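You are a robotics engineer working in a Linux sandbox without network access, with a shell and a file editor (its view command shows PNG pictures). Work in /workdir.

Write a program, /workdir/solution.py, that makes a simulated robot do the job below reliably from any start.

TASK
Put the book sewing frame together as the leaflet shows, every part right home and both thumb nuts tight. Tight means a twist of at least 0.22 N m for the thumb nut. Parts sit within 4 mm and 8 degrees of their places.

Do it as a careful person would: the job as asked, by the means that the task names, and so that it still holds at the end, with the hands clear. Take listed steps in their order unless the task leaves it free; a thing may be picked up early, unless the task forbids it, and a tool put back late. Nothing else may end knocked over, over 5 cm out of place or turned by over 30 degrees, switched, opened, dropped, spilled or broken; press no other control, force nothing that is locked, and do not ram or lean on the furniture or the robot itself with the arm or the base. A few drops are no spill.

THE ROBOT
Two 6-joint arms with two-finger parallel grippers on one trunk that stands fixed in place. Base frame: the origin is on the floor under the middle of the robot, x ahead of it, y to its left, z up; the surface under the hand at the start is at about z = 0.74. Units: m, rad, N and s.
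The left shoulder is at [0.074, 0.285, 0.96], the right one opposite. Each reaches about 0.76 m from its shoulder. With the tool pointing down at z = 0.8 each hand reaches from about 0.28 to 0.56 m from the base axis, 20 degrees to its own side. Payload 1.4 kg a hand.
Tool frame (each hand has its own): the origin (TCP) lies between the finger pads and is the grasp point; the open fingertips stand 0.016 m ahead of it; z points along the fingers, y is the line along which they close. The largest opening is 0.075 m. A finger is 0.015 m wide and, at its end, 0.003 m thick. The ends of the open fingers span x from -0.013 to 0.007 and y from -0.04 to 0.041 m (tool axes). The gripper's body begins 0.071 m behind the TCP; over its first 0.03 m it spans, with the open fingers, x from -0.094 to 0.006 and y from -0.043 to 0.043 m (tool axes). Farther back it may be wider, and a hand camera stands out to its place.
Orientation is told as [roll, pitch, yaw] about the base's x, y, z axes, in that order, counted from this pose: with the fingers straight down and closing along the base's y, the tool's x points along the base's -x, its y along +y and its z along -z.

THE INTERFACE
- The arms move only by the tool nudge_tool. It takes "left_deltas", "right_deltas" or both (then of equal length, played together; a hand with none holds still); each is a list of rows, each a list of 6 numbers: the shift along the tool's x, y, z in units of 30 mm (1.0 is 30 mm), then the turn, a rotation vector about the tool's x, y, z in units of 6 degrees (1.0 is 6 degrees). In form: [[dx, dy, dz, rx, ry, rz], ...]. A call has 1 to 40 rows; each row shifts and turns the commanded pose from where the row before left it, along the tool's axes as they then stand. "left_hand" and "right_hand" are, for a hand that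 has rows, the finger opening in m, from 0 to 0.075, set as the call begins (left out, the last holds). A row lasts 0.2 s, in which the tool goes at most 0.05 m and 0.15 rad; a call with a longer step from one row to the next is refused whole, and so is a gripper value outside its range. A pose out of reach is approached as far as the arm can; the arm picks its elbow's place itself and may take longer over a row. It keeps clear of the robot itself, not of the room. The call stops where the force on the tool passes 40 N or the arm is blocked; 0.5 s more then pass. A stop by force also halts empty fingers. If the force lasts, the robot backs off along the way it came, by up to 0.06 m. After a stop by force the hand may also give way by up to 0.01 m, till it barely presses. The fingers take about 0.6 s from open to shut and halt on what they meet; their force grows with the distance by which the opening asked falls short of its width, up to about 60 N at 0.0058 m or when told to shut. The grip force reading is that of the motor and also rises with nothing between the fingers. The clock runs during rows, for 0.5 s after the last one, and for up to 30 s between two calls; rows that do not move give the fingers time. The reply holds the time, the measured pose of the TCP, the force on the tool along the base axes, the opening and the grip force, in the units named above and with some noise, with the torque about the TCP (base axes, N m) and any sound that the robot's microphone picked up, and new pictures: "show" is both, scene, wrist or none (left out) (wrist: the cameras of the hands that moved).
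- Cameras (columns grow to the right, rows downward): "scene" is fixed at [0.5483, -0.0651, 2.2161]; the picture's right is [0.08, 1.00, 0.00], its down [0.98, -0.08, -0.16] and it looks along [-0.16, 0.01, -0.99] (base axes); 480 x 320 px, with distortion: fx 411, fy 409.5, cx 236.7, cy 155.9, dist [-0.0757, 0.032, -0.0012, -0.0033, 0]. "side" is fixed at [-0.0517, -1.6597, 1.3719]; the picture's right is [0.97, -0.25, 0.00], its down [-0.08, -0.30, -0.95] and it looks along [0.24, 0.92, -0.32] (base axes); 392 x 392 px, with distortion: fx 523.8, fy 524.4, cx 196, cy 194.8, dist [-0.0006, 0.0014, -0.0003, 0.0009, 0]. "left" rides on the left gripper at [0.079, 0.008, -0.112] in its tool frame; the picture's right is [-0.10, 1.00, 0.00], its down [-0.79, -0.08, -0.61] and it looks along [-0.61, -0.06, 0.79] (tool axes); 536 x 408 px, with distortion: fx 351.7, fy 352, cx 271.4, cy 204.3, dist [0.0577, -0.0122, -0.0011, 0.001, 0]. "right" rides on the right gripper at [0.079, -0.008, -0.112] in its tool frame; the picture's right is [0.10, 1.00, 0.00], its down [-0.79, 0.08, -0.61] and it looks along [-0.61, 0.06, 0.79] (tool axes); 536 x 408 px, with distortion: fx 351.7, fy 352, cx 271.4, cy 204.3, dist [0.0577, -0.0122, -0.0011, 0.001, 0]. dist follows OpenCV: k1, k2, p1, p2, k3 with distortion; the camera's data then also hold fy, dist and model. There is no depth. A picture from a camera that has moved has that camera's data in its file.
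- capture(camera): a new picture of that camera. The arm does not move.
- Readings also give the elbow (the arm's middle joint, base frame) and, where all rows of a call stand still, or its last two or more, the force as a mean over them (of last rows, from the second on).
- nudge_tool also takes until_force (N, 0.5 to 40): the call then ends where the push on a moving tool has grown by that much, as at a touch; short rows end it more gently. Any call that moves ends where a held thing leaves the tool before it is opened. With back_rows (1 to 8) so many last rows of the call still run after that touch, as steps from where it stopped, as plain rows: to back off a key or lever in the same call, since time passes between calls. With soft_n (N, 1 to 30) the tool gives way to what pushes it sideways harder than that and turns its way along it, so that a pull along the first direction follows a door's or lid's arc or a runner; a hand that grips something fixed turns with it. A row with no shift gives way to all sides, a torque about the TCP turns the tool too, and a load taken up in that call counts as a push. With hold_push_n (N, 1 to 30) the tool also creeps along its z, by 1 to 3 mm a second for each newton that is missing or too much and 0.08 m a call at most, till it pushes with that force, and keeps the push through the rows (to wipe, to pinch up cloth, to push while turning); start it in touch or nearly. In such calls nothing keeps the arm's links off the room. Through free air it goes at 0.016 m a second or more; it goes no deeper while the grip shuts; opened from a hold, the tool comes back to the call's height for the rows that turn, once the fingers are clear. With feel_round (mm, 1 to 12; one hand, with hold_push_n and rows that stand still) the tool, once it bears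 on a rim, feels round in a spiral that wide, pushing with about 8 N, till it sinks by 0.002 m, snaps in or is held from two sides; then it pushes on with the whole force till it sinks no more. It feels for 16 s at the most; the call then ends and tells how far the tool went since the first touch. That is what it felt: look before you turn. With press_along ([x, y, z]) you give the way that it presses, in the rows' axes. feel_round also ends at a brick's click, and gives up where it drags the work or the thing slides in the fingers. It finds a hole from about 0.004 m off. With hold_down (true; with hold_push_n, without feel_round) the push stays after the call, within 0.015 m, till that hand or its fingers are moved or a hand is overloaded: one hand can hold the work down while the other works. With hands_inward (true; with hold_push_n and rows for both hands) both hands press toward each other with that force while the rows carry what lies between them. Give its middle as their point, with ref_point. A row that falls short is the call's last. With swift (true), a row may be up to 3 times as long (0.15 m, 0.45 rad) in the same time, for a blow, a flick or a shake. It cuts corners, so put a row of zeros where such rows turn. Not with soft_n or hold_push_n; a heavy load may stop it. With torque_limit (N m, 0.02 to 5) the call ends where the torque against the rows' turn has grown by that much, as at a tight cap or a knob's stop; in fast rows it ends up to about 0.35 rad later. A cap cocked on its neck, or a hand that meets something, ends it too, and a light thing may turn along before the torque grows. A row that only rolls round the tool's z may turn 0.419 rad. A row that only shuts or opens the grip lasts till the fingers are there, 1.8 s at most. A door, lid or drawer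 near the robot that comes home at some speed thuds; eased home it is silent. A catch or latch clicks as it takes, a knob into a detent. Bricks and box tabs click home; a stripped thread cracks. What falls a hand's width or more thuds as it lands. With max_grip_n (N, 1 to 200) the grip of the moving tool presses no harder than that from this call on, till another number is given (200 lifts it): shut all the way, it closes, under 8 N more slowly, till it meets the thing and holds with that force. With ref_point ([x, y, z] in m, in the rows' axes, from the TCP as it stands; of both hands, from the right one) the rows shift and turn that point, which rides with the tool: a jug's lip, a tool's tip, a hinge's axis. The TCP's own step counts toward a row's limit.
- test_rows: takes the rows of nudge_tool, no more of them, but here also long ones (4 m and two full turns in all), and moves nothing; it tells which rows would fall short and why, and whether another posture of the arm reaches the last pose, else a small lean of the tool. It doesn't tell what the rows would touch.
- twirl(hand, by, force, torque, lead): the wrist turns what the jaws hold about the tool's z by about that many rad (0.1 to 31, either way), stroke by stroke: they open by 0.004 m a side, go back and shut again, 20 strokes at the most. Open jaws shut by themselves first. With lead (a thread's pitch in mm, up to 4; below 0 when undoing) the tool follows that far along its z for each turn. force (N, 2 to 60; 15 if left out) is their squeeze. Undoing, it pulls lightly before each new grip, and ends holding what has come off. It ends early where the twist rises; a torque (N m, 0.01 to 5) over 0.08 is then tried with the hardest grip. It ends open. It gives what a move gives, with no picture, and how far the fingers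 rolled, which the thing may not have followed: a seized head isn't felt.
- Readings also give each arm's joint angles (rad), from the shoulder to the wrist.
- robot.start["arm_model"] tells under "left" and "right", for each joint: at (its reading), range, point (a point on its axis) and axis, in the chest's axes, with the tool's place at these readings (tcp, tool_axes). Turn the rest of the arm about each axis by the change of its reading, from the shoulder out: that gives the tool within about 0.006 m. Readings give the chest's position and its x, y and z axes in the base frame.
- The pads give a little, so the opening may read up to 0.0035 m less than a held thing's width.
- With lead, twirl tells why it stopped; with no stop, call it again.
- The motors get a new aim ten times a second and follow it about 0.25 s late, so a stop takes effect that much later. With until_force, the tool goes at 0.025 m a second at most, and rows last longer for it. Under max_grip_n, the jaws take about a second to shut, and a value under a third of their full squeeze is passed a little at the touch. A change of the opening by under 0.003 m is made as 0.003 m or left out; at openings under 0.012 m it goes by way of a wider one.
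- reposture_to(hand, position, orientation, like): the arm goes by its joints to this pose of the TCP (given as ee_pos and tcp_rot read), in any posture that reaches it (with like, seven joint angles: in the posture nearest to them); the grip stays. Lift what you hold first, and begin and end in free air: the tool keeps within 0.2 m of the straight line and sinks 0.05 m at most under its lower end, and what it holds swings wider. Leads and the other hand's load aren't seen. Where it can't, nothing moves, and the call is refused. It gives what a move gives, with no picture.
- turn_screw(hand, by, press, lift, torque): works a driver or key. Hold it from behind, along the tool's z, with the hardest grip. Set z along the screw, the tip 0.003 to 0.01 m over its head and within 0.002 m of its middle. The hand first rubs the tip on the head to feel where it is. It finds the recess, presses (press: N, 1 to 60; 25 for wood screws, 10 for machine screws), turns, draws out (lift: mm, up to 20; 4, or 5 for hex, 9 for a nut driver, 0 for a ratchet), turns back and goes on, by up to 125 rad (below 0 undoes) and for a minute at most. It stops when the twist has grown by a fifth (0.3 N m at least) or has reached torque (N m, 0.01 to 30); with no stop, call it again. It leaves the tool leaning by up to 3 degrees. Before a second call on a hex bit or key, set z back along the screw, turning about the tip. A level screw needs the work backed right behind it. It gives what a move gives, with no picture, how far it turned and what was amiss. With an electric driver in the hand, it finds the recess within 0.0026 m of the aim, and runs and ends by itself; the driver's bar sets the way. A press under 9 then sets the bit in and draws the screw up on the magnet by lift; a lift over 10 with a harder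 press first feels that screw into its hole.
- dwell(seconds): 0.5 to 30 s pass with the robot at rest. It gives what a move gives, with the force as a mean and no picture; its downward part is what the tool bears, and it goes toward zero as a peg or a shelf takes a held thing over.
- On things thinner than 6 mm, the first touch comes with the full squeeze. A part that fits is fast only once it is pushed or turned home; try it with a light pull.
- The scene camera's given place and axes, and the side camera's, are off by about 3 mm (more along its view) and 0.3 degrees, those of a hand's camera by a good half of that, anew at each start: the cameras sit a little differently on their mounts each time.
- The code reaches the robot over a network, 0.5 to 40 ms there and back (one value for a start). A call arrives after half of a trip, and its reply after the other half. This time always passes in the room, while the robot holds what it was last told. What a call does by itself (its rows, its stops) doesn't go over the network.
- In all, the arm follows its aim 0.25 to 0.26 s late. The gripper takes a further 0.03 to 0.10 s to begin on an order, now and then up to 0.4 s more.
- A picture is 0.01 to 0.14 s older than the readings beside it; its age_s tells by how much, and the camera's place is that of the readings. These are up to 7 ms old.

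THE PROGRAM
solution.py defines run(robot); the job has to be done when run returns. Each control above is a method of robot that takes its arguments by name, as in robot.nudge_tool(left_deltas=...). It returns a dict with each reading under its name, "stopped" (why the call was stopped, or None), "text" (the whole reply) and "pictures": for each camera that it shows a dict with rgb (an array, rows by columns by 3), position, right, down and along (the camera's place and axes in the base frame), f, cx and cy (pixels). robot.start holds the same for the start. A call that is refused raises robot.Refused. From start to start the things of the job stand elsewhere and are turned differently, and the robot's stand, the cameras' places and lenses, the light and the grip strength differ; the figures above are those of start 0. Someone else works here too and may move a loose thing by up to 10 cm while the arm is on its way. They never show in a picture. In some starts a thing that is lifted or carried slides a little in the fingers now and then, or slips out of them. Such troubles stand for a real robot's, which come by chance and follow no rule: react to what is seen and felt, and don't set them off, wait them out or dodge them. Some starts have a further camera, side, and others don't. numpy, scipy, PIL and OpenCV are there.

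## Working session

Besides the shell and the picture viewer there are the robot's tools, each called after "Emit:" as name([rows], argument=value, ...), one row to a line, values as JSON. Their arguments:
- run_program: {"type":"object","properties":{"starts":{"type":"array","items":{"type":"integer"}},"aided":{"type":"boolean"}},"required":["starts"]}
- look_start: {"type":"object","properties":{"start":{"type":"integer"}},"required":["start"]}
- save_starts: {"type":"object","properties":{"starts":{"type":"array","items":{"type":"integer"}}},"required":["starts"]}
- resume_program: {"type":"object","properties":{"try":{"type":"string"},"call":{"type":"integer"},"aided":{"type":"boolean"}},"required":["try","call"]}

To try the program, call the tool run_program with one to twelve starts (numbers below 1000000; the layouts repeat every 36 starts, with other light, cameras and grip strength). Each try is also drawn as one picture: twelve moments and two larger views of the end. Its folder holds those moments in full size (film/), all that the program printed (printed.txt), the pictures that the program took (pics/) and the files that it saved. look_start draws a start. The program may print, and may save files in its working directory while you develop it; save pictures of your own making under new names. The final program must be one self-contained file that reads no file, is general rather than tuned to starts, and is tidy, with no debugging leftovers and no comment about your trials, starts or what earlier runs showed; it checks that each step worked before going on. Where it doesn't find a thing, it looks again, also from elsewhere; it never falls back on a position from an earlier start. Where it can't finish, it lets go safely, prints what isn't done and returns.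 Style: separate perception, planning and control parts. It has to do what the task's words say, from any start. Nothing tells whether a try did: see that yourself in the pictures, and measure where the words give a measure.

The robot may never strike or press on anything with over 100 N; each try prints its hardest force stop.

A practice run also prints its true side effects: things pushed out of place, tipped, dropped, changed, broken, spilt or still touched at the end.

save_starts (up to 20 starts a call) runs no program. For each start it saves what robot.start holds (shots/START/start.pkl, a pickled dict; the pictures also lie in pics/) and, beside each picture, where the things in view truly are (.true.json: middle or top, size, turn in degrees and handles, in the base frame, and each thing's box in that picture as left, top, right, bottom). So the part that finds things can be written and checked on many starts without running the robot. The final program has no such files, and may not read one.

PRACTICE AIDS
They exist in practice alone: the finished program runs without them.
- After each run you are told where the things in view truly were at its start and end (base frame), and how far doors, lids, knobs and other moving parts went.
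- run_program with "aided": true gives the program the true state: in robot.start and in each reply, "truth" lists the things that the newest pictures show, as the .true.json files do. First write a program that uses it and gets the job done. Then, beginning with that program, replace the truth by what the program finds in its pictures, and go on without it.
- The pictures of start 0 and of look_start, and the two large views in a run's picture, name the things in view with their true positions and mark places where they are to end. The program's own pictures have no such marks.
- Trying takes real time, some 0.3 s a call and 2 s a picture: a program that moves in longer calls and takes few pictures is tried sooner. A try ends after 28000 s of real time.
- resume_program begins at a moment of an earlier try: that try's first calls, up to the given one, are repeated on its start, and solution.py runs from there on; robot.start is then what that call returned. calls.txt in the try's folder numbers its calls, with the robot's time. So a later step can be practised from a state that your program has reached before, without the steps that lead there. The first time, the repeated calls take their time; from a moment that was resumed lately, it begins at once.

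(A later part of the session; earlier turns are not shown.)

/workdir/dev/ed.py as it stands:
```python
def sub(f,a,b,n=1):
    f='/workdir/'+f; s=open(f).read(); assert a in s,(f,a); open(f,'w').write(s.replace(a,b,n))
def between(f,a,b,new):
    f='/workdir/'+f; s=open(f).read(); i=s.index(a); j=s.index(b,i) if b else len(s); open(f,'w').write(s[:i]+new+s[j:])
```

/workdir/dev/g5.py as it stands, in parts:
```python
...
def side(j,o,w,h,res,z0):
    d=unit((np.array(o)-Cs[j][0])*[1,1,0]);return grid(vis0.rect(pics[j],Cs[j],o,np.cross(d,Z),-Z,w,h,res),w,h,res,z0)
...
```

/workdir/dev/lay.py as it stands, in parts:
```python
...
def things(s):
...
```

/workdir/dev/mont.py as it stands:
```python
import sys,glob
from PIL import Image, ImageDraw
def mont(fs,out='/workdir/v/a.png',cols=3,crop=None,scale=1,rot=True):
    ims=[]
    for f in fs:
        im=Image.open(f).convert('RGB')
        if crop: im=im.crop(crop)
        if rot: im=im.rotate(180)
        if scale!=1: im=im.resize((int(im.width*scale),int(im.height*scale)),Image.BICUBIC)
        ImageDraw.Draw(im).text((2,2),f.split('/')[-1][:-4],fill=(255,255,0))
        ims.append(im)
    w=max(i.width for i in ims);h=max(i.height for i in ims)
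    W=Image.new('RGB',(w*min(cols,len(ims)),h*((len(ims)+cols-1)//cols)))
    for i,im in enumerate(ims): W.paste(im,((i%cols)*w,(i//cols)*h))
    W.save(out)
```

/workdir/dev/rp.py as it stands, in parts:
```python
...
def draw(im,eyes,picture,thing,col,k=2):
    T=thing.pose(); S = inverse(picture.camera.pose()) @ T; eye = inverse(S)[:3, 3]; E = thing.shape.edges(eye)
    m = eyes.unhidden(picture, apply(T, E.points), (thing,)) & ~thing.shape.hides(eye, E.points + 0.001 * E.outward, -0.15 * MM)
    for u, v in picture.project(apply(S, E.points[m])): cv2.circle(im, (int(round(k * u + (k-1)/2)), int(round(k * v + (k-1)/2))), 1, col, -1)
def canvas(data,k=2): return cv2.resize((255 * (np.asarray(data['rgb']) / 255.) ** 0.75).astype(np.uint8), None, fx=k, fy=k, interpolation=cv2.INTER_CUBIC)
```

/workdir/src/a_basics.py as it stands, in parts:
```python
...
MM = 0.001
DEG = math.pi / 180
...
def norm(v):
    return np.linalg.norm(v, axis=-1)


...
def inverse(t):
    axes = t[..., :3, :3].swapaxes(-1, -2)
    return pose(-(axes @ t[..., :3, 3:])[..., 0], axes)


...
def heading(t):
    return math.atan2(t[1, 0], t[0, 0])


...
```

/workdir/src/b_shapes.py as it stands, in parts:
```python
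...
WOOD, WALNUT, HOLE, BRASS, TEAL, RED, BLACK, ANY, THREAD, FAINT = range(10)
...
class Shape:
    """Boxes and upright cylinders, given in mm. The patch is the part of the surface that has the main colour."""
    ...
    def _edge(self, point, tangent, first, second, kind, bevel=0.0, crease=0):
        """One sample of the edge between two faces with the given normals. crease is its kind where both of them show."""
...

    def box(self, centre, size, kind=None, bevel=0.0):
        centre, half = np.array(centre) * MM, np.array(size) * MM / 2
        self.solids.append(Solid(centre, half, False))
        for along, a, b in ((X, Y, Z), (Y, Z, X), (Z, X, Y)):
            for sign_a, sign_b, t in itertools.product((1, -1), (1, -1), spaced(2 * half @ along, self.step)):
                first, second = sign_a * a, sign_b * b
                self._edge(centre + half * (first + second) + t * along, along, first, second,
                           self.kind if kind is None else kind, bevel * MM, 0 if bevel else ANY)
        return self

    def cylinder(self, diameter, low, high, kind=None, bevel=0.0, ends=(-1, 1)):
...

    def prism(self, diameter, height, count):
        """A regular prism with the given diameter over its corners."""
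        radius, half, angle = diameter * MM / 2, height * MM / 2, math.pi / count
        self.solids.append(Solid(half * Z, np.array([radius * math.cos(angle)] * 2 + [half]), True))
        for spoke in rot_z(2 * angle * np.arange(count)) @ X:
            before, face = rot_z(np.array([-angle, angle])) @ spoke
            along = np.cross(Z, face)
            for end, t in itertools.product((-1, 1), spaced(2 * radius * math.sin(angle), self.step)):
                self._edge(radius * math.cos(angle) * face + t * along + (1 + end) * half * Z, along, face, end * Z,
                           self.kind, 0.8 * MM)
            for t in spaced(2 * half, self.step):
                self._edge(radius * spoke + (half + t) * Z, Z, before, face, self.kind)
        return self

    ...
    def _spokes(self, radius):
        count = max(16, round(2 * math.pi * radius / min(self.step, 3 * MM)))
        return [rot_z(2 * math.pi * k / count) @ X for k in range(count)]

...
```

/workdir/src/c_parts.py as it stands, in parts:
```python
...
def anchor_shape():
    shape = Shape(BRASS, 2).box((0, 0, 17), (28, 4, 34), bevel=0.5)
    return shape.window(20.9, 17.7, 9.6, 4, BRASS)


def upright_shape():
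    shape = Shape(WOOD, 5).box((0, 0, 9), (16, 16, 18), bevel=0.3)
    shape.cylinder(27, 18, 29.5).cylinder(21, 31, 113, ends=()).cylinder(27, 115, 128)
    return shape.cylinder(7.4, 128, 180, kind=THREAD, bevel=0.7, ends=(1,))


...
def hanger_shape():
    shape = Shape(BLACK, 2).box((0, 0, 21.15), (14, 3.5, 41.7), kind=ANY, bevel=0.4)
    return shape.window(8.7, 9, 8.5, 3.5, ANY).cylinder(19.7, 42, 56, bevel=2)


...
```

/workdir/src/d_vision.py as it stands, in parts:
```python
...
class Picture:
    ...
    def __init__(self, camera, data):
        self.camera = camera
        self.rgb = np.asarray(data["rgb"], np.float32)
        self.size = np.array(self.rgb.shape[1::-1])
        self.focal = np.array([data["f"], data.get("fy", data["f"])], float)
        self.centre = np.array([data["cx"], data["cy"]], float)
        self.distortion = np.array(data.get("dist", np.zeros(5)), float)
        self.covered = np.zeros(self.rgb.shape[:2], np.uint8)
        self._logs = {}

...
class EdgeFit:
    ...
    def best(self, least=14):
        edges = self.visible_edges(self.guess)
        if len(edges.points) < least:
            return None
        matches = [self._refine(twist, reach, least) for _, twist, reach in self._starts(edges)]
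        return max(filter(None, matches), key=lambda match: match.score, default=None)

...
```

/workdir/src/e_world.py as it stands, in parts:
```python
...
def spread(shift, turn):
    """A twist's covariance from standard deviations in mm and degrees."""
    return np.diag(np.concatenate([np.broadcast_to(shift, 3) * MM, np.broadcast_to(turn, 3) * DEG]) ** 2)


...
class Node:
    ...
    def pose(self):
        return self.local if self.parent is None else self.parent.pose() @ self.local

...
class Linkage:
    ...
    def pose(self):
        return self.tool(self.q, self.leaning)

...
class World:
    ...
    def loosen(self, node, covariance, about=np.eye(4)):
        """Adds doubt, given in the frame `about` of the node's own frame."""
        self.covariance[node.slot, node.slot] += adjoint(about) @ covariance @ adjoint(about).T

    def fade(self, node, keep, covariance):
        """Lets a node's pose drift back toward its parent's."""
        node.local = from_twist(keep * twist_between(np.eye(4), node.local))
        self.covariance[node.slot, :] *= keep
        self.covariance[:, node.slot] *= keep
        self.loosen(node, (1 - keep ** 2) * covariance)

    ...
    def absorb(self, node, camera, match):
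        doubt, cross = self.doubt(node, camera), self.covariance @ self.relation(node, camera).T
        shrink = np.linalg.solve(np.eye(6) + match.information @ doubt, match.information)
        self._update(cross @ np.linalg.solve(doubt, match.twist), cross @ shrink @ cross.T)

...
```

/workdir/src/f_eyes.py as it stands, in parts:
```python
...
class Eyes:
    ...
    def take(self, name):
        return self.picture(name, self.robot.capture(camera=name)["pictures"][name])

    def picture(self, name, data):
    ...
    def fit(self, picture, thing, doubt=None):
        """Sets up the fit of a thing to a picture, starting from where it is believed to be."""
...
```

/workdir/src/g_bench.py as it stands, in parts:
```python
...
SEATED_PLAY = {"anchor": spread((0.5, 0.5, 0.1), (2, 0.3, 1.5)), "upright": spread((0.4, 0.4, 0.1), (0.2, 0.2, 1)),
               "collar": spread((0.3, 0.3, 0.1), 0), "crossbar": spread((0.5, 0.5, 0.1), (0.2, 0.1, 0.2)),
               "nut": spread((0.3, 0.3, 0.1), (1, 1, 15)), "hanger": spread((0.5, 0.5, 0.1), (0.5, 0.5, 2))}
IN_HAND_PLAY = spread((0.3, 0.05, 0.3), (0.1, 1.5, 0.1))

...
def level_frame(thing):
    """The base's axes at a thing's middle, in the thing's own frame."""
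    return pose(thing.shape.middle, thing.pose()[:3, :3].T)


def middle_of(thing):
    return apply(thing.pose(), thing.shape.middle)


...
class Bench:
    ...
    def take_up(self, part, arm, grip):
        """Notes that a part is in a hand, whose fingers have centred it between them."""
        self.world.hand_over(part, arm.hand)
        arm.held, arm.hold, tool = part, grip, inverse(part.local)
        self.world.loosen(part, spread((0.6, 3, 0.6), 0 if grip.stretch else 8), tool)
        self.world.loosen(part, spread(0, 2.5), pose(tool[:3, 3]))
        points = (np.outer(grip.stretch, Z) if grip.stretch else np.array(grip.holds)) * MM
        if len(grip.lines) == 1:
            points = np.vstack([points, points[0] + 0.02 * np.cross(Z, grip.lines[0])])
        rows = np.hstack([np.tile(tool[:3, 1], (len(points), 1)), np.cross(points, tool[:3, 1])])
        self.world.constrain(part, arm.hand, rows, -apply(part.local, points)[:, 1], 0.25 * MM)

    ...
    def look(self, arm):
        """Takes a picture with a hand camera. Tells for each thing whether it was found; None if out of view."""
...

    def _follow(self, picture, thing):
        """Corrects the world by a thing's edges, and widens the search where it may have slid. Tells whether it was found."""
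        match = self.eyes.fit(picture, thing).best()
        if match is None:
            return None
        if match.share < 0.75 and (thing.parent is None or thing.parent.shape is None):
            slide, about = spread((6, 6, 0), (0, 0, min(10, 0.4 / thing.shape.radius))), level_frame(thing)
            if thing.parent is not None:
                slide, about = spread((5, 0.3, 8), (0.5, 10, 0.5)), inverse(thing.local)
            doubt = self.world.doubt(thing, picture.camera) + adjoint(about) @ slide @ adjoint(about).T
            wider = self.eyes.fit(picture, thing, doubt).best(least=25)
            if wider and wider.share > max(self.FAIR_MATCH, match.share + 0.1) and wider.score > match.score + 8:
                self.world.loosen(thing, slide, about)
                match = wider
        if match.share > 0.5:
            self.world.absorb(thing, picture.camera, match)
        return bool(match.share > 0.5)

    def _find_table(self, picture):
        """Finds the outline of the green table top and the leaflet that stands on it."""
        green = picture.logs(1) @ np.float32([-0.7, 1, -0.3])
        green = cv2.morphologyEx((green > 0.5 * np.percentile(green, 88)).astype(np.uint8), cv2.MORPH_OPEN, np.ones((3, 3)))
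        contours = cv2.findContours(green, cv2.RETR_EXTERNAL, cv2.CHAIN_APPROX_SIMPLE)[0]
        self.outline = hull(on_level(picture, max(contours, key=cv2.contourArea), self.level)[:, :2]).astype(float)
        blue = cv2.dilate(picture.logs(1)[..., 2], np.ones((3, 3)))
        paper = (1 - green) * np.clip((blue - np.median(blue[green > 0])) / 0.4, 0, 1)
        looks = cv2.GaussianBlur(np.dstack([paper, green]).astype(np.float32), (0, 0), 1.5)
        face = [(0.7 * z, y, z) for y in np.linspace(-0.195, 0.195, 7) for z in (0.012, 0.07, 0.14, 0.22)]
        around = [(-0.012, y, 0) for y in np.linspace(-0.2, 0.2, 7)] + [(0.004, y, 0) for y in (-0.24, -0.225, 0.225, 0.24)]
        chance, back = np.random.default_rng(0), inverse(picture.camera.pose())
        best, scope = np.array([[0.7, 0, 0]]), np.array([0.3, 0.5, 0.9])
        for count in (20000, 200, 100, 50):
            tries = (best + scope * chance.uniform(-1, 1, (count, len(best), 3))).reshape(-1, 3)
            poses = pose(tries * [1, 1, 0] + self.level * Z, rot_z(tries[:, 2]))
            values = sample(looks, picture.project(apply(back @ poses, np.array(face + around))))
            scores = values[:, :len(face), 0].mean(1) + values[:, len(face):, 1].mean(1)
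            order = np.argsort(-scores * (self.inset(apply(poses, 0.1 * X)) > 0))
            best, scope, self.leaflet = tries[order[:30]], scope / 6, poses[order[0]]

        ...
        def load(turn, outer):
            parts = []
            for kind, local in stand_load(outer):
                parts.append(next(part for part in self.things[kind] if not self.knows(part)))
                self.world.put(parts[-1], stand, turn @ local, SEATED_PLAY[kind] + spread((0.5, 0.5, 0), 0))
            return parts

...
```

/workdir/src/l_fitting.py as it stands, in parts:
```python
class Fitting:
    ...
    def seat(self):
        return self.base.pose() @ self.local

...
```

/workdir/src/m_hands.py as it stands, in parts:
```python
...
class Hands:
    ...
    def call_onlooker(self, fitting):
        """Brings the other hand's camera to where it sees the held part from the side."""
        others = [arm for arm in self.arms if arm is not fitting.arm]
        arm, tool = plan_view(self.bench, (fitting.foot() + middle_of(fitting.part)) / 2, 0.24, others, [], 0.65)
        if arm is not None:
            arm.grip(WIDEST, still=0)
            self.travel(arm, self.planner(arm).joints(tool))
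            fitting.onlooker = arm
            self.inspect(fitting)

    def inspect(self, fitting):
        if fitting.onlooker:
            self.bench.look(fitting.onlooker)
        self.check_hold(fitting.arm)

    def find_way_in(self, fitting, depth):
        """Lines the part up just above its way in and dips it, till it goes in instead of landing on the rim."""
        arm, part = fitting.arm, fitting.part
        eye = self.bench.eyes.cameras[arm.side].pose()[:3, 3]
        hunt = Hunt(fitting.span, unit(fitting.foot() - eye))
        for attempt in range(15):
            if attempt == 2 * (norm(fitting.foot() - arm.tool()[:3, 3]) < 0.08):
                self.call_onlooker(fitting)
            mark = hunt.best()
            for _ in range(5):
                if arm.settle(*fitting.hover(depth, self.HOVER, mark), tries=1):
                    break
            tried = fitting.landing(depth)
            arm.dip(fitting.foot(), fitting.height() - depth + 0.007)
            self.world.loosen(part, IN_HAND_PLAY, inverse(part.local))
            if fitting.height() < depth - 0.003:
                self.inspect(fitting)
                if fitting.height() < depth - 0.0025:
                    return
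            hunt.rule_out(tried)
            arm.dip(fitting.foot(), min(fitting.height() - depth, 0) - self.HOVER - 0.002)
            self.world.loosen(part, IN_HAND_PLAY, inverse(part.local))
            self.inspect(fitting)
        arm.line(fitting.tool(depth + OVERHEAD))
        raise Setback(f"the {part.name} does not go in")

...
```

View /workdir/v/a.png

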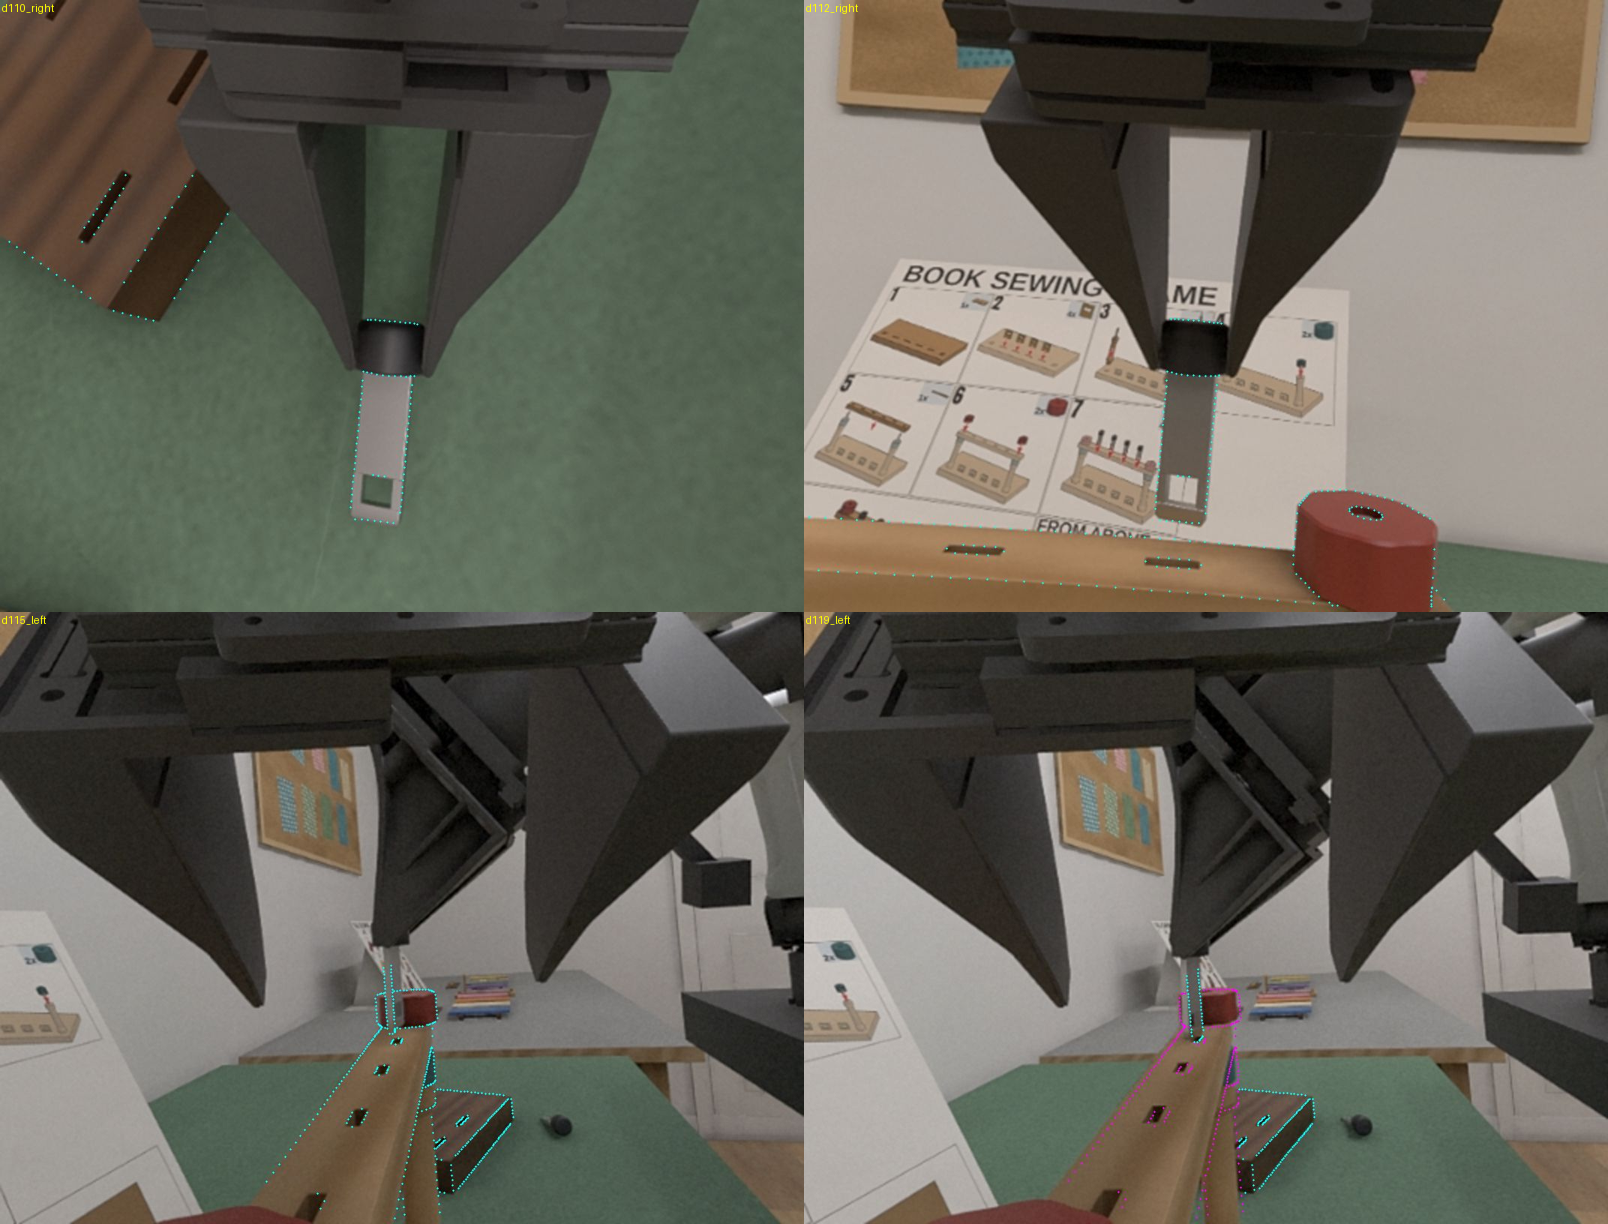

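```bash
cd /workdir && PYTHONPATH=dev python -c "
from mont import mont
r='runs/030_start3/'
mont([r+'d017_right.jpg',r+'d018_left.jpg',r+'d024_left.jpg',r+'d052_left.jpg'],cols=2,crop=(60,0,1010,600),scale=0.85)"; grep -E "p(1[6-9]|2[0-4])[lr]" runs/030_start3/log.txt | grep -v -E "anchor|hanger|nut" | cut -c1-90
```

```text
    p16r bed True 0.76/147 [-0.5 -0.3  0.5] [0.  0.2 0. ] err [4.6 2.8 0. ] tilt 0/0 yaw -
    p16r upright True 0.93/42 [-0.1 -0.4  0.4] [ 0. -0.  0.] err [5.2 2.5 0. ] tilt 0/0 ya
    p16r* upright True 0.56>0.64/100 [-0.2  0.5 -1.2] [-0.6 -0.4  0.1] err [5.7 2.1 0.4] t
    p17r bed True 0.70>0.70/154 [-0.5 -0.2 -0.1] [0. 0. 0.] err [4.6 2.8 0. ] tilt 0/0 yaw
    p17r upright True 0.95/30 [-0.1 -0.   0.2] [-0.  0. -0.] err [5.1 2.5 0. ] tilt 0/0 ya
    p17r* upright True 0.55>0.64/100 [-1.4  2.9 -1.1] [0.4 0.1 0. ] err [ 6.   2.8 -0.3] t
    p18l bed True 0.70>0.73/89 [ 4.7 -0.2 -0.9] [ 0.  -0.1  0.6] err [4.  2.4 0. ] tilt 0/
    p18l crossbar True 0.99/45 [-0.7 -0.4 -0.2] [-0.   0.   0.1] err [4.  2.7 0. ] tilt 0/
    p18l stand True 0.77/214 [-0.3  0.3 -0.3] [-0.   0.   0.1] 
    p18l* upright True 0.73>0.78/86 [ 0.6 -1.6 -1.3] [-0.   0.1 -1.5] err [5.1 2.1 1.5] ti
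    p19r bed True 0.15>0.60/150 [-0.7  2.8  0.2] [ 0.2  0.  -0.5] err [6.4 4.1 0. ] tilt 0
    p19r upright True 0.81/28 [-0.7 -1.4  0.6] [0.1 0.  0.2] err [7.5 4.1 0.1] tilt 0/0 ya
    p19r* upright True 0.54>0.54/97 [-0.   0.   0.1] [-0.  0.  0.] err [5.1 2.3 1.5] tilt 
    p20l bed True 0.27>0.66/92 [-1.3 -5.2 -0.3] [-0.1 -0.   0.7] err [2.1 4.2 0. ] tilt 0/
    p20l crossbar True 0.99/43 [ 0.5  0.7 -0.1] [-0.  -0.1 -0.2] err [3.8 2.7 0. ] tilt 0/
    p20l stand True 0.65>0.74/224 [-3.3 -2.3 -0.1] [-0.  0. -0.] 
    p20l* upright True 0.83/84 [-0.6 -0.3 -1.1] [ 0.   0.1 -0.4] err [ 4.2  1.  -1.6] tilt
    p21r bed True 0.71>0.71/142 [ 2.8  1.8 -1.1] [-0.2 -0.1 -0.5] err [2.6 3.8 0. ] tilt 0
    p21r upright True 0.93/34 [0.  0.3 0.1] [-0.1 -0.  -0.1] err [3.4 3.7 0.1] tilt 0/0 ya
    p21r* upright True 0.59>0.65/99 [-0.9  1.1 -1.2] [-0.6 -0.3  0. ] err [ 3.1  3.1 -0.4]
    p22l bed False 0.30>0.55/90 [-3.1 -2.8 -0.2] [-0.1  0.   0.7] err [2.3 3.9 0. ] tilt 0
    p22l crossbar True 0.85/43 [ 0.6  0.8 -0.3] [-0.1 -0.2 -0.3] err [3.8 2.6 0. ] tilt 0/
    p22l stand True 0.14>0.71/220 [-4.9 -3.7 -0.2] [-0.   0.   0.2] 
    p22l* upright True 0.85/86 [-0.5 -0.9 -1.8] [-0.2  0.  -0.3] err [ 2.9  3.2 -1.1] tilt
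    p23r bed True 0.69>0.70/151 [ 0.5 -0.1 -1. ] [-0.1 -0.1 -0.2] err [2.4 3.9 0. ] tilt 0
    p23r upright True 0.85/48 [0.  0.1 0.1] [-0.1  0.  -0. ] err [3.1 3.7 0.1] tilt 0/0 ya
    p23r* upright True 0.55>0.68/98 [-2.8  4.5 -0.1] [0.8 0.5 0. ] err [ 5.6  6.  -1.9] ti
    p24l bed False 0.17>0.54/87 [-4.9 -6.4  0.1] [-0.   0.   0.5] err [2.4 3.9 0. ] tilt 0
    p24l crossbar True 0.21>0.99/42 [ 2.6  3.1 -0.1] [-0.  -0.   0.4] err [1.  5.6 0. ] ti
    p24l stand True 0.55>0.60/227 [-2.3 -1.9 -0.1] [-0.   0.   0.3] 
    p24l* upright True 0.85/92 [ 2.1 -5.3 -0.9] [-0.9 -0.4 -0.2] err [ 2.7  3.9 -2. ] tilt
```

View /workdir/v/a.png

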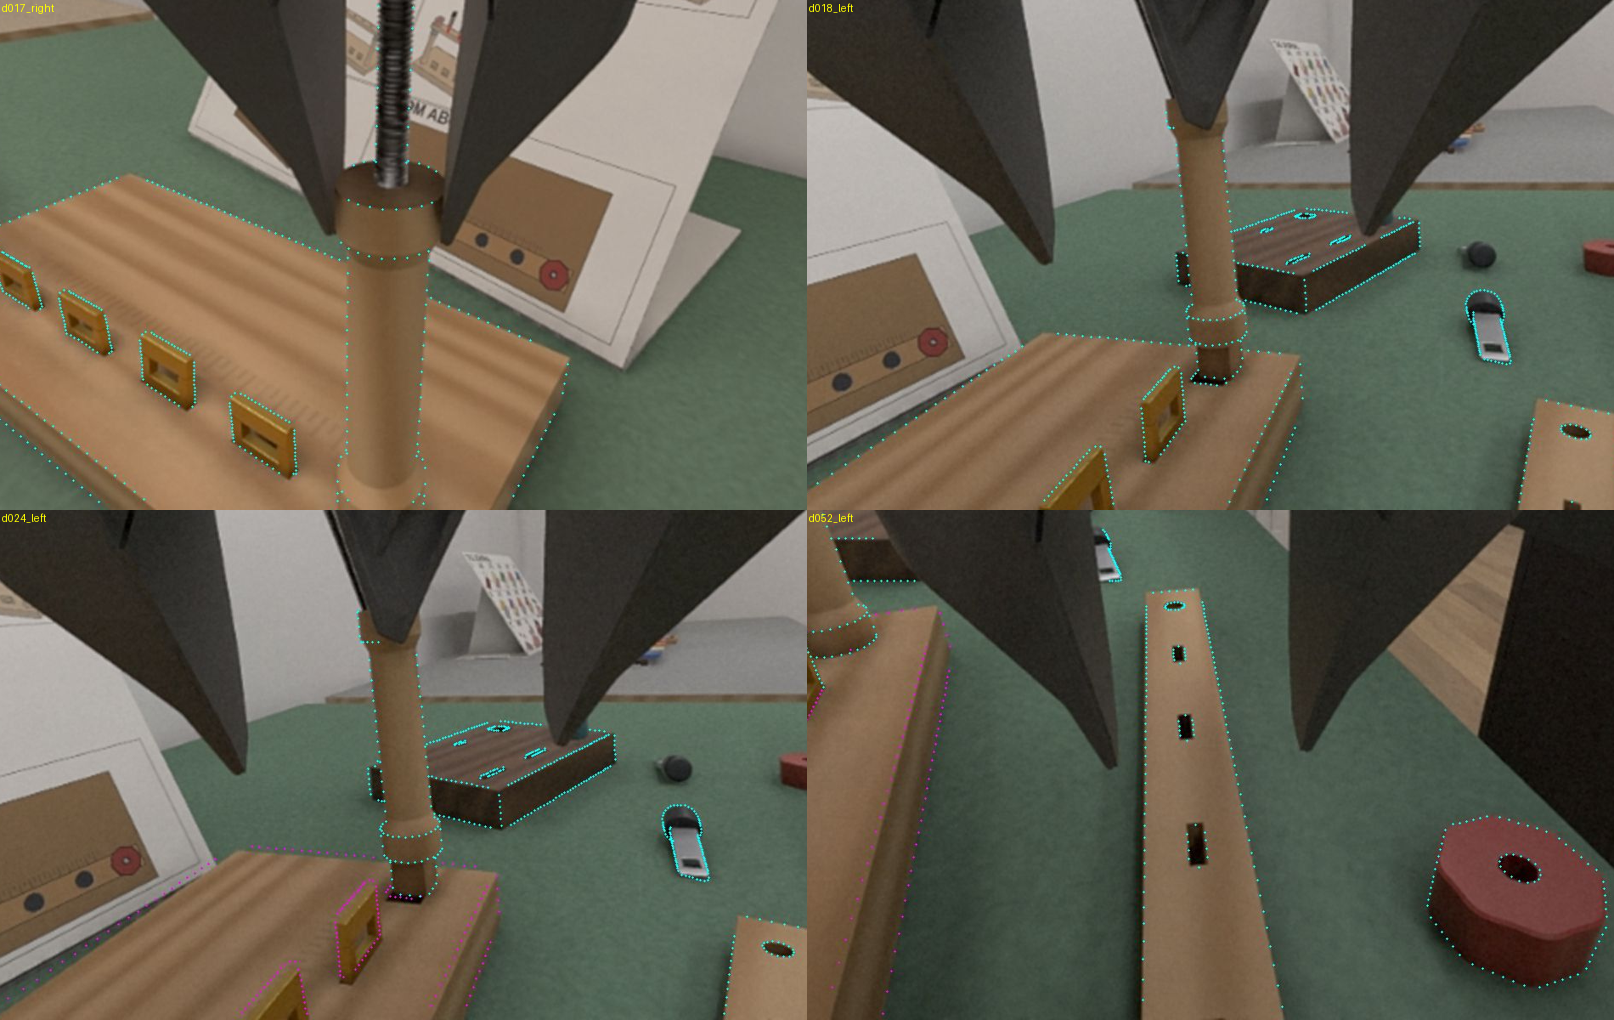

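```bash
cd /workdir && cat dev/c5.py; PYTHONPATH=dev python -c "
from mont import mont
r='runs/030_start3/'
mont([r+'d014_right.jpg',r+'d015_right.jpg',r+'d019_right.jpg',r+'d003_left.jpg'],cols=4,crop=(440,0,660,640),scale=1.7)"
```

```text
# per-edge-group hit rates and offsets: c5.py pattern kind [held|free]
exec(open('/workdir/dev/rp.py').read())
NAMES = dict(bed='frame bed', stand='parts stand', crossbar='crossbar', upright='upright', collar='height collar', nut='thumb nut', anchor='tape anchor', hanger='tape hanger')
kinds=sys.argv[2].split(','); G={}; SH={}
for f in sorted(glob.glob(f'/workdir/runs/{sys.argv[1]}/l*.pkl')):
    bench,arm,data,truth=load(f); bench._discover=lambda *a:[]
    eye=bench.eyes.cameras[arm.side].pose()[:3,3]
    c=[t for k in kinds for t in bench.things[k] if bench.knows(t) and norm(middle_of(t)-eye)<.17+t.shape.radius]
    if not c: continue
    seen=bench.look(arm); pic=bench.eyes.take(arm.side)
    for t in c:
        tr=min((x for x in truth if x['name']==NAMES[t.name] and 'centre' in x),key=lambda x:norm(middle_of(t)-x['centre']),default=None)
        if seen.get(t) is None or tr is None or abs(middle_of(t)[2]-tr['centre'][2])>.0025 or abs(math.acos(min(1,abs(t.pose()[2,2])))/DEG-tr['tilt'])>1.6: continue
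        fit=bench.eyes.fit(pic,t); E=fit.visible_edges(fit.guess)
        if len(E.points)<14: continue
        px,nm,ch=fit._drawn(E,np.zeros(6)); off,sure=fit._offsets(E.kinds,px,nm,3); sc=pic.focal[0]/apply(fit.guess,E.points)[:,2]*MM
        m=fit.best(); SH.setdefault((t.name,t is arm.held),[]).append(m.share if m else 0)
        for p,tg,k,o,s_,q in zip(E.points/MM,E.tangents,E.kinds,off,sure,sc):
            key=(t.name,int(k),'side',round(np.hypot(*p[:2])),int(p[2]//32)) if abs(tg[2])>.9 else (t.name,int(k),'rim',int(round(p[2]/3)*3),int(np.hypot(*p[:2])//6))
            G.setdefault(key,[]).append((o/q,s_))
for k in sorted(G):
    a=np.array(G[k]); g=a[a[:,1]>.5]
    if len(a)>25: print(*k,'n',len(a),f"sure {a[:,1].mean():.2f} off",np.round(np.percentile(g[:,0],[20,50,80]),2).tolist() if len(g) else '')
for k,v in SH.items(): print(k,len(v),np.round(np.percentile(v,[0,10,50,100]),2).tolist())
```

View /workdir/v/a.png

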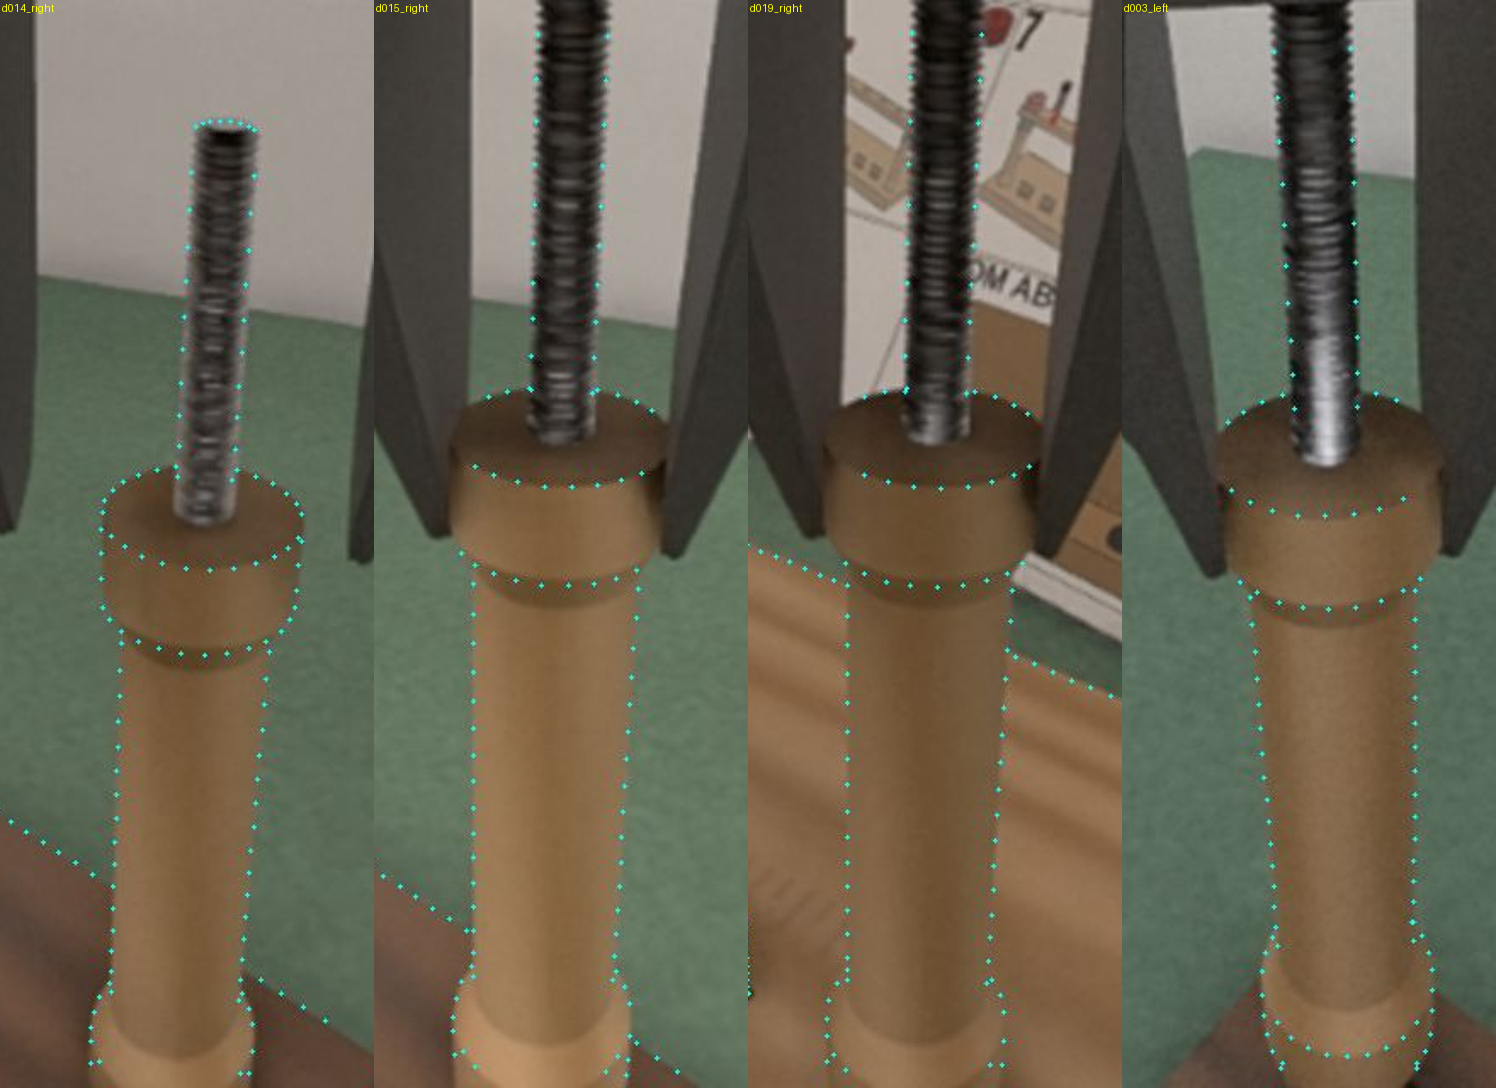

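```bash
cd /workdir && PYTHONPATH=dev python - <<'E'
from ed import *
f='src/b_shapes.py'
sub(f,'''    def prism(''','''    def ring(self, diameter, level):
        """A faint crease round a turned part."""
        for out in self._spokes(diameter * MM / 2):
            self._edge((diameter / 2 * out + level * Z) * MM, np.cross(Z, out), out, out, FAINT, crease=FAINT)
        return self

    def prism(''')
sub(f,"def box(self, centre, size, kind=None, bevel=0.0):","def box(self, centre, size, kind=None, bevel=0.0, crease=ANY):")
sub(f,"bevel * MM, 0 if bevel else ANY)","bevel * MM, crease)")
f='src/c_parts.py'
sub(f,"(28, 4, 34), bevel=0.5)","(28, 4, 34), bevel=0.5, crease=0)")
sub(f,'''Shape(WOOD, 5).box((0, 0, 9), (16, 16, 18), bevel=0.3)
    shape.cylinder(27, 18, 29.5).cylinder(21, 31, 113, ends=()).cylinder(27, 115, 128)''','''Shape(WOOD, 4).box((0, 0, 9), (16, 16, 18), bevel=0.3, crease=FAINT)
    shape.cylinder(27, 18, 29.5).ring(21, 34).cylinder(21, 31, 113, ends=()).ring(21, 110).cylinder(27, 116, 128)''')
sub(f,"kind=ANY, bevel=0.4)","kind=ANY, bevel=0.4, crease=FAINT)")
f='src/g_bench.py'
between(f,"    def _follow(","    def _find_table",'''    def _follow(self, picture, thing):
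        """Corrects the world by a thing's edges, with a wider search where they do not fit. Tells whether it was found."""
        match = self.eyes.fit(picture, thing).best()
        if match is None:
            return None
        if match.share < 0.75:
            kept = self.world.covariance.copy()
            self._unsettle(thing)
            self.world.loosen(picture.camera.parent, spread(1.5, 0.4) * (not picture.placed))
            wider = self.eyes.fit(picture, thing).best(least=25)
            if wider and wider.share > max(self.FAIR_MATCH, match.share + 0.1) and wider.score > match.score + 8:
                match = wider
            else:
                self.world.covariance = kept
        if match.share > 0.5:
            self.world.absorb(thing, picture.camera, match)
            picture.placed |= match.count > 60 and thing.parent is not picture.camera.parent
        return bool(match.share > 0.5)

    def _unsettle(self, thing):
        """Allows that a thing has slid on the table or in the fingers, or that it has swayed in its seat."""
        if thing.parent is None:
            self.world.loosen(thing, spread((6, 6, 0), (0, 0, min(10, 0.4 / thing.shape.radius))), level_frame(thing))
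        elif thing.parent.shape is None:
            self.world.loosen(thing, spread((5, 0.3, 8), (0.5, 10, 0.5)), inverse(thing.local))
        else:
            self.world.loosen(thing, SEATED_PLAY[thing.name])
            for post in {thing, thing.parent} & {*self.things["upright"], *self.things["crossbar"]}:
                self.sway(post, 1.2)

    def sway(self, thing, degrees):
        self.world.loosen(thing, spread(0, (degrees, degrees, degrees / 2)) if thing.name == "upright" else
                          spread((degrees, 0, 0), (degrees, 0, degrees / 2)), pose((self.level + 0.02 - thing.pose()[2, 3]) * thing.pose()[2, :3]))

''')
sub('src/d_vision.py',"        self._logs = {}","        self.placed = False\n        self._logs = {}")
E
python dev/c5.py '030*' upright,hanger
```

```text
hanger 6 rim 42 1 n 641 sure 1.00 off [-0.02, 0.03, 0.18]
hanger 6 rim 54 1 n 45 sure 0.94 off [-0.1, -0.03, 0.04]
hanger 6 rim 57 1 n 721 sure 1.00 off [-0.22, -0.03, 0.09]
hanger 6 side 10 1 n 49 sure 0.99 off [-0.3, -0.08, 0.23]
hanger 7 rim 0 0 n 405 sure 0.84 off [-0.26, 0.22, 0.69]
hanger 7 rim 12 0 n 168 sure 1.00 off [-0.18, 0.04, 0.3]
hanger 7 side 7 0 n 1947 sure 0.99 off [-0.03, 0.06, 0.16]
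hanger 7 side 7 1 n 453 sure 0.99 off [-0.1, 0.04, 0.13]
upright 0 rim 30 2 n 58 sure 0.95 off [-0.05, 0.11, 0.83]
upright 0 rim 117 2 n 102 sure 0.87 off [-0.07, 0.1, 0.3]
upright 0 rim 129 2 n 171 sure 0.83 off [-0.04, 0.02, 0.15]
upright 0 side 10 1 n 83 sure 1.00 off [-0.05, 0.01, 0.11]
upright 0 side 10 2 n 189 sure 0.99 off [-0.08, 0.02, 0.13]
upright 0 side 10 3 n 82 sure 0.99 off [-0.08, 0.03, 0.17]
upright 0 side 11 1 n 32 sure 1.00 off [-0.02, 0.09, 0.15]
upright 0 side 11 2 n 104 sure 1.00 off [-0.08, 0.02, 0.12]
upright 0 side 11 3 n 51 sure 0.95 off [-0.13, -0.02, 0.15]
upright 0 side 14 3 n 36 sure 0.99 off [-0.08, 0.08, 0.2]
upright 7 rim 180 0 n 195 sure 0.69 off [-0.66, -0.11, 0.18]
upright 8 side 4 4 n 442 sure 0.94 off [-0.41, 0.02, 0.25]
upright 8 side 4 5 n 294 sure 0.98 off [-0.32, -0.08, 0.14]
upright 9 rim 0 1 n 32 sure 0.85 off [-0.29, 0.02, 0.77]
upright 9 rim 18 2 n 202 sure 0.62 off [-0.1, 0.3, 0.56]
upright 9 rim 30 2 n 395 sure 0.54 off [-0.2, 0.03, 0.3]
upright 9 rim 33 1 n 228 sure 0.47 off [-1.44, -0.99, -0.66]
upright 9 rim 111 1 n 435 sure 0.54 off [-0.01, 0.19, 0.37]
upright 9 rim 117 2 n 554 sure 0.56 off [-0.13, 0.05, 0.22]
upright 9 rim 129 2 n 497 sure 0.69 off [-0.02, 0.17, 0.41]
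upright 9 side 10 1 n 294 sure 0.47 off [-0.02, 0.12, 0.43]
upright 9 side 10 2 n 360 sure 0.35 off [-0.05, 0.08, 0.22]
upright 9 side 10 3 n 121 sure 0.47 off [-0.19, 0.08, 0.35]
upright 9 side 11 0 n 53 sure 0.92 off [-0.03, 0.08, 0.35]
upright 9 side 11 1 n 191 sure 0.45 off [-0.04, 0.07, 0.22]
upright 9 side 11 2 n 207 sure 0.35 off [-0.18, 0.03, 0.27]
upright 9 side 11 3 n 66 sure 0.45 off [-0.18, 0.04, 0.5]
upright 9 side 13 0 n 61 sure 0.35 off [-0.85, -0.3, 0.06]
upright 9 side 13 3 n 32 sure 0.54 off [-0.17, -0.1, 0.08]
upright 9 side 14 0 n 106 sure 0.49 off [-0.3, -0.02, 0.07]
upright 9 side 14 3 n 51 sure 0.54 off [-0.91, -0.17, -0.03]
('upright', False) 55 [0.24, 0.39, 0.49, 0.93]
('upright', True) 14 [0.56, 0.58, 0.73, 0.85]
('hanger', False) 5 [0.71, 0.74, 0.86, 0.98]
('hanger', True) 54 [0.8, 0.87, 0.91, 0.97]
```

```bash
cd /workdir && PYTHONPATH=dev python - <<'E'
from ed import *
sub('src/c_parts.py',"cylinder(27, 18, 29.5).ring(21, 34).cylinder(21, 31, 113, ends=())","cylinder(27, 18, 30).ring(21, 36).cylinder(21, 32, 114, ends=())")
f='src/g_bench.py'
between(f,"            for post in {thing","    def _find_table",'''            self.sway((thing, thing.parent), 1.2)

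    def sway(self, things, degrees):
        """Allows that the uprights or the crossbar among these things have tipped about the tenons."""
        for thing in things:
            if thing.name in SWAY and thing.parent and thing.parent.shape:
                up, level = thing.pose()[2, :3], thing.pose()[2, 3]
                self.world.loosen(thing, SWAY[thing.name] * degrees ** 2, pose((self.level + 0.02 - level) * up))

''')
sub(f,"IN_HAND_PLAY =",'''SWAY = {"upright": spread(0, (1, 1, 0.5)), "crossbar": spread((1.5, 0, 0), (1, 0, 0.5))}
IN_HAND_PLAY =''')
sub(f,"spread(0, 2.5), pose","spread(0, (2.5, 2.5, 2.5 if part.pose()[2, 2] > 0.9 else 10)), pose")
f='src/m_hands.py'
sub(f,'''    def inspect(self, fitting):
''','''    def inspect(self, fitting):
        """Looks at a held part and its seat, either of which may have given way at a touch."""
        self.world.loosen(fitting.part, IN_HAND_PLAY, inverse(fitting.part.local))
        self.bench.sway((fitting.base, fitting.base.parent or fitting.base), 0.2)
''')
sub(f,'''0.007)
            self.world.loosen(part, IN_HAND_PLAY, inverse(part.local))
''','''0.007)
''')
sub(f,'''            self.world.loosen(part, IN_HAND_PLAY, inverse(part.local))
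            self.inspect''','''            self.inspect''')
sub(f,'''                self.world.loosen(part, IN_HAND_PLAY, inverse(part.local))
                self.inspect''','''                self.inspect''')
E
cat > dev/t13.py <<'E'
# chained replay: t13.py run first last kind : keeps the world of the first dump and feeds later pictures and joint readings
exec(open('/workdir/dev/rp.py').read())
NAMES = dict(bed='frame bed', crossbar='crossbar', upright='upright', collar='height collar', nut='thumb nut', anchor='tape anchor', hanger='tape hanger')
run,a,b,kinds=sys.argv[1],int(sys.argv[2]),int(sys.argv[3]),sys.argv[4].split(',')
B=None; ims=[]
for n in range(a,b+1):
    bench,arm,data,truth=load(f'/workdir/runs/{run}/l{n:03d}.pkl')
    if B is None:
        B=bench; held=[x.held for x in B.arms.values() if x.held]; exec(sys.argv[5] if len(sys.argv)>5 else '')
    else:
        for s,x in B.arms.items():
            y=bench.arms[s]; moved=y.q-x.q
            if abs(moved).max()>0: B.world.fade(x.hand,0.96**3*math.exp(-norm(moved)/0.8),x.SLOP)
            x.linkage.q,x.linkage.leaning,x.opening=y.q,y.linkage.leaning,y.opening
            if x.held and abs(moved).max()>0: B.world.loosen(x.held,IN_HAND_PLAY,inverse(x.held.local))
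        B.eyes.robot.data=data
    seen=B.look(B.arms[arm.side]); pic=B.eyes.take(arm.side); im=canvas(data); o=f'{n}{arm.side[0]}'
    for t,r in seen.items():
        if r is None: continue
        draw(im,B.eyes,pic,t,(0,255,255) if r else (255,0,255))
        if t.name in kinds or t in held:
            m=B.eyes.fit(pic,t).best(); tr=min((x for x in truth if x['name']==NAMES[t.name] and 'centre' in x),key=lambda x:norm(middle_of(t)-x['centre']),default=None)
            if m and tr: o+=f" | {t.name[:2]}{'*'*(t in held)} {m.share:.2f} {(middle_of(t)-tr['centre'])*1e3} t{math.acos(min(1,abs(t.pose()[2,2])))/DEG:.0f}/{tr['tilt']} y{heading(t.pose())/DEG:.0f}/{tr['yaw']:.0f}"
    print(o); cv2.imwrite(f'/workdir/v/r{n}.png',im[...,::-1])
E
python dev/t13.py 030_start3 110 124 crossbar "B.world.loosen(held[0],spread(0,(0,0,10)))"; python dev/t13.py 030_start3 15 29 bed
```

```text
110r | ha* 0.94 [0.7 0.5 0.6] t79/79 y6/7
111r | cr 0.90 [3.4 0.3 0. ] t0/0 y94/95 | ha* 0.95 [ 5.3  1.4 -0.2] t1/1 y84/81
112r | cr 0.86 [3.4 0.3 0. ] t0/0 y94/95 | ha* 0.96 [4.1 0.8 0.7] t0/1 y81/79
113r | cr 0.87 [3.4 0.4 0. ] t0/0 y94/95 | ha* 0.98 [ 3.1  0.6 -0.3] t1/1 y81/79
114r | cr 0.89 [3.4 0.4 0. ] t0/0 y94/95 | ha* 0.91 [ 3.8  0.4 -0.6] t0/0 y81/80
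115l | cr 0.92 [3.4 0.4 0. ] t0/0 y95/95 | ha* 0.74 [ 2.6  0.3 -1.3] t0/1 y79/80
116r | cr 0.85 [ 3.4 -0.1  0. ] t0/0 y94/95 | ha* 0.91 [2.5 0.1 0.3] t0/1 y78/80
117l | cr 0.89 [ 4.8 -0.7  0.1] t0/0 y95/95 | ha* 0.82 [4.2 0.6 1.1] t2/2 y73/74
118r | cr 0.83 [ 4.7 -0.7  0.1] t0/0 y95/95 | ha* 0.90 [ 4.3 -0.   0.9] t2/2 y73/74
119l | cr 0.91 [4.5 0.1 0.2] t0/0 y94/95 | ha* 0.85 [ 3.9 -0.9 -0. ] t2/3 y70/71
120r | cr 0.81 [ 4.6 -0.3  0.1] t0/0 y94/95 | ha* 0.85 [ 3.8 -0.1  0.3] t2/3 y70/71
121l | cr 0.92 [ 4.6 -0.3  0.1] t0/0 y95/95 | ha* 0.81 [4.  0.1 1.1] t3/3 y72/73
122r | cr 0.87 [ 4.6 -0.3  0.1] t0/0 y95/95 | ha* 0.88 [ 4.1 -0.1  0.9] t3/3 y72/73
123l | cr 0.87 [ 4.6 -0.4  0.1] t0/0 y95/95 | ha* 0.77 [4.4 0.9 0.7] t1/1 y74/76
124r | cr 0.83 [ 4.6 -0.4  0.1] t0/0 y95/95 | ha* 0.84 [4.6 0.4 0.8] t1/1 y74/76
15r | up* 0.86 [5.3 0.2 1.1] t1/1 y-107/-107
16r | be 0.73 [4.6 2.8 0. ] t0/0 y-85/-85 | up* 0.65 [ 5.8  2.2 -0. ] t1/0 y-87/-87
17r | be 0.70 [4.6 2.8 0. ] t0/0 y-85/-85 | up* 0.66 [ 6.4  3.1 -1.1] t1/1 y-87/-88
18l | be 0.68 [4.  2.4 0. ] t0/0 y-85/-85 | up* 0.82 [5.3 2.3 0.7] t1/1 y-88/-87
19r | be 0.68 [4.9 2.  0. ] t0/0 y-85/-85 | up* 0.66 [ 5.2  2.2 -0.5] t2/1 y-88/-87
20l | be 0.68 [2.3 4.4 0. ] t0/0 y-85/-85 | up* 0.85 [ 3.7  2.8 -1.5] t1/1 y-86/-86
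21r | be 0.71 [2.5 4.3 0. ] t0/0 y-85/-85 | up* 0.63 [ 3.4  3.9 -0.8] t0/1 y-86/-86
22l | be 0.72 [4.4 2.7 0. ] t0/0 y-85/-85 | up* 0.85 [3.4 3.7 0.5] t0/0 y-85/-84
23r | be 0.74 [3.1 3.5 0. ] t0/0 y-85/-85 | up* 0.62 [ 3.4  3.6 -0.1] t0/0 y-85/-84
24l | be 0.69 [3.6 3.6 0. ] t0/0 y-85/-85 | up* 0.84 [3.6 3.8 0. ] t1/1 y-86/-85
25r | be 0.68 [3.6 3.7 0. ] t0/0 y-85/-85 | up* 0.60 [ 3.8  3.8 -0.8] t1/1 y-86/-85
26l | be 0.70 [3.7 3.5 0. ] t0/0 y-85/-85 | up* 0.85 [ 4.1  3.  -0.5] t1/1 y-85/-84
27r | be 0.70 [3.7 3.5 0. ] t0/0 y-85/-85 | up* 0.59 [4.  3.2 0.5] t1/1 y-85/-84
28l | be 0.67 [3.8 3.3 0. ] t0/0 y-85/-85 | up* 0.83 [ 4.1  2.5 -0.5] t0/0 y-85/-85
29r | be 0.63 [3.8 3.7 0. ] t0/0 y-85/-85 | up* 0.59 [4.2 2.6 0.7] t0/1 y-85/-85
```

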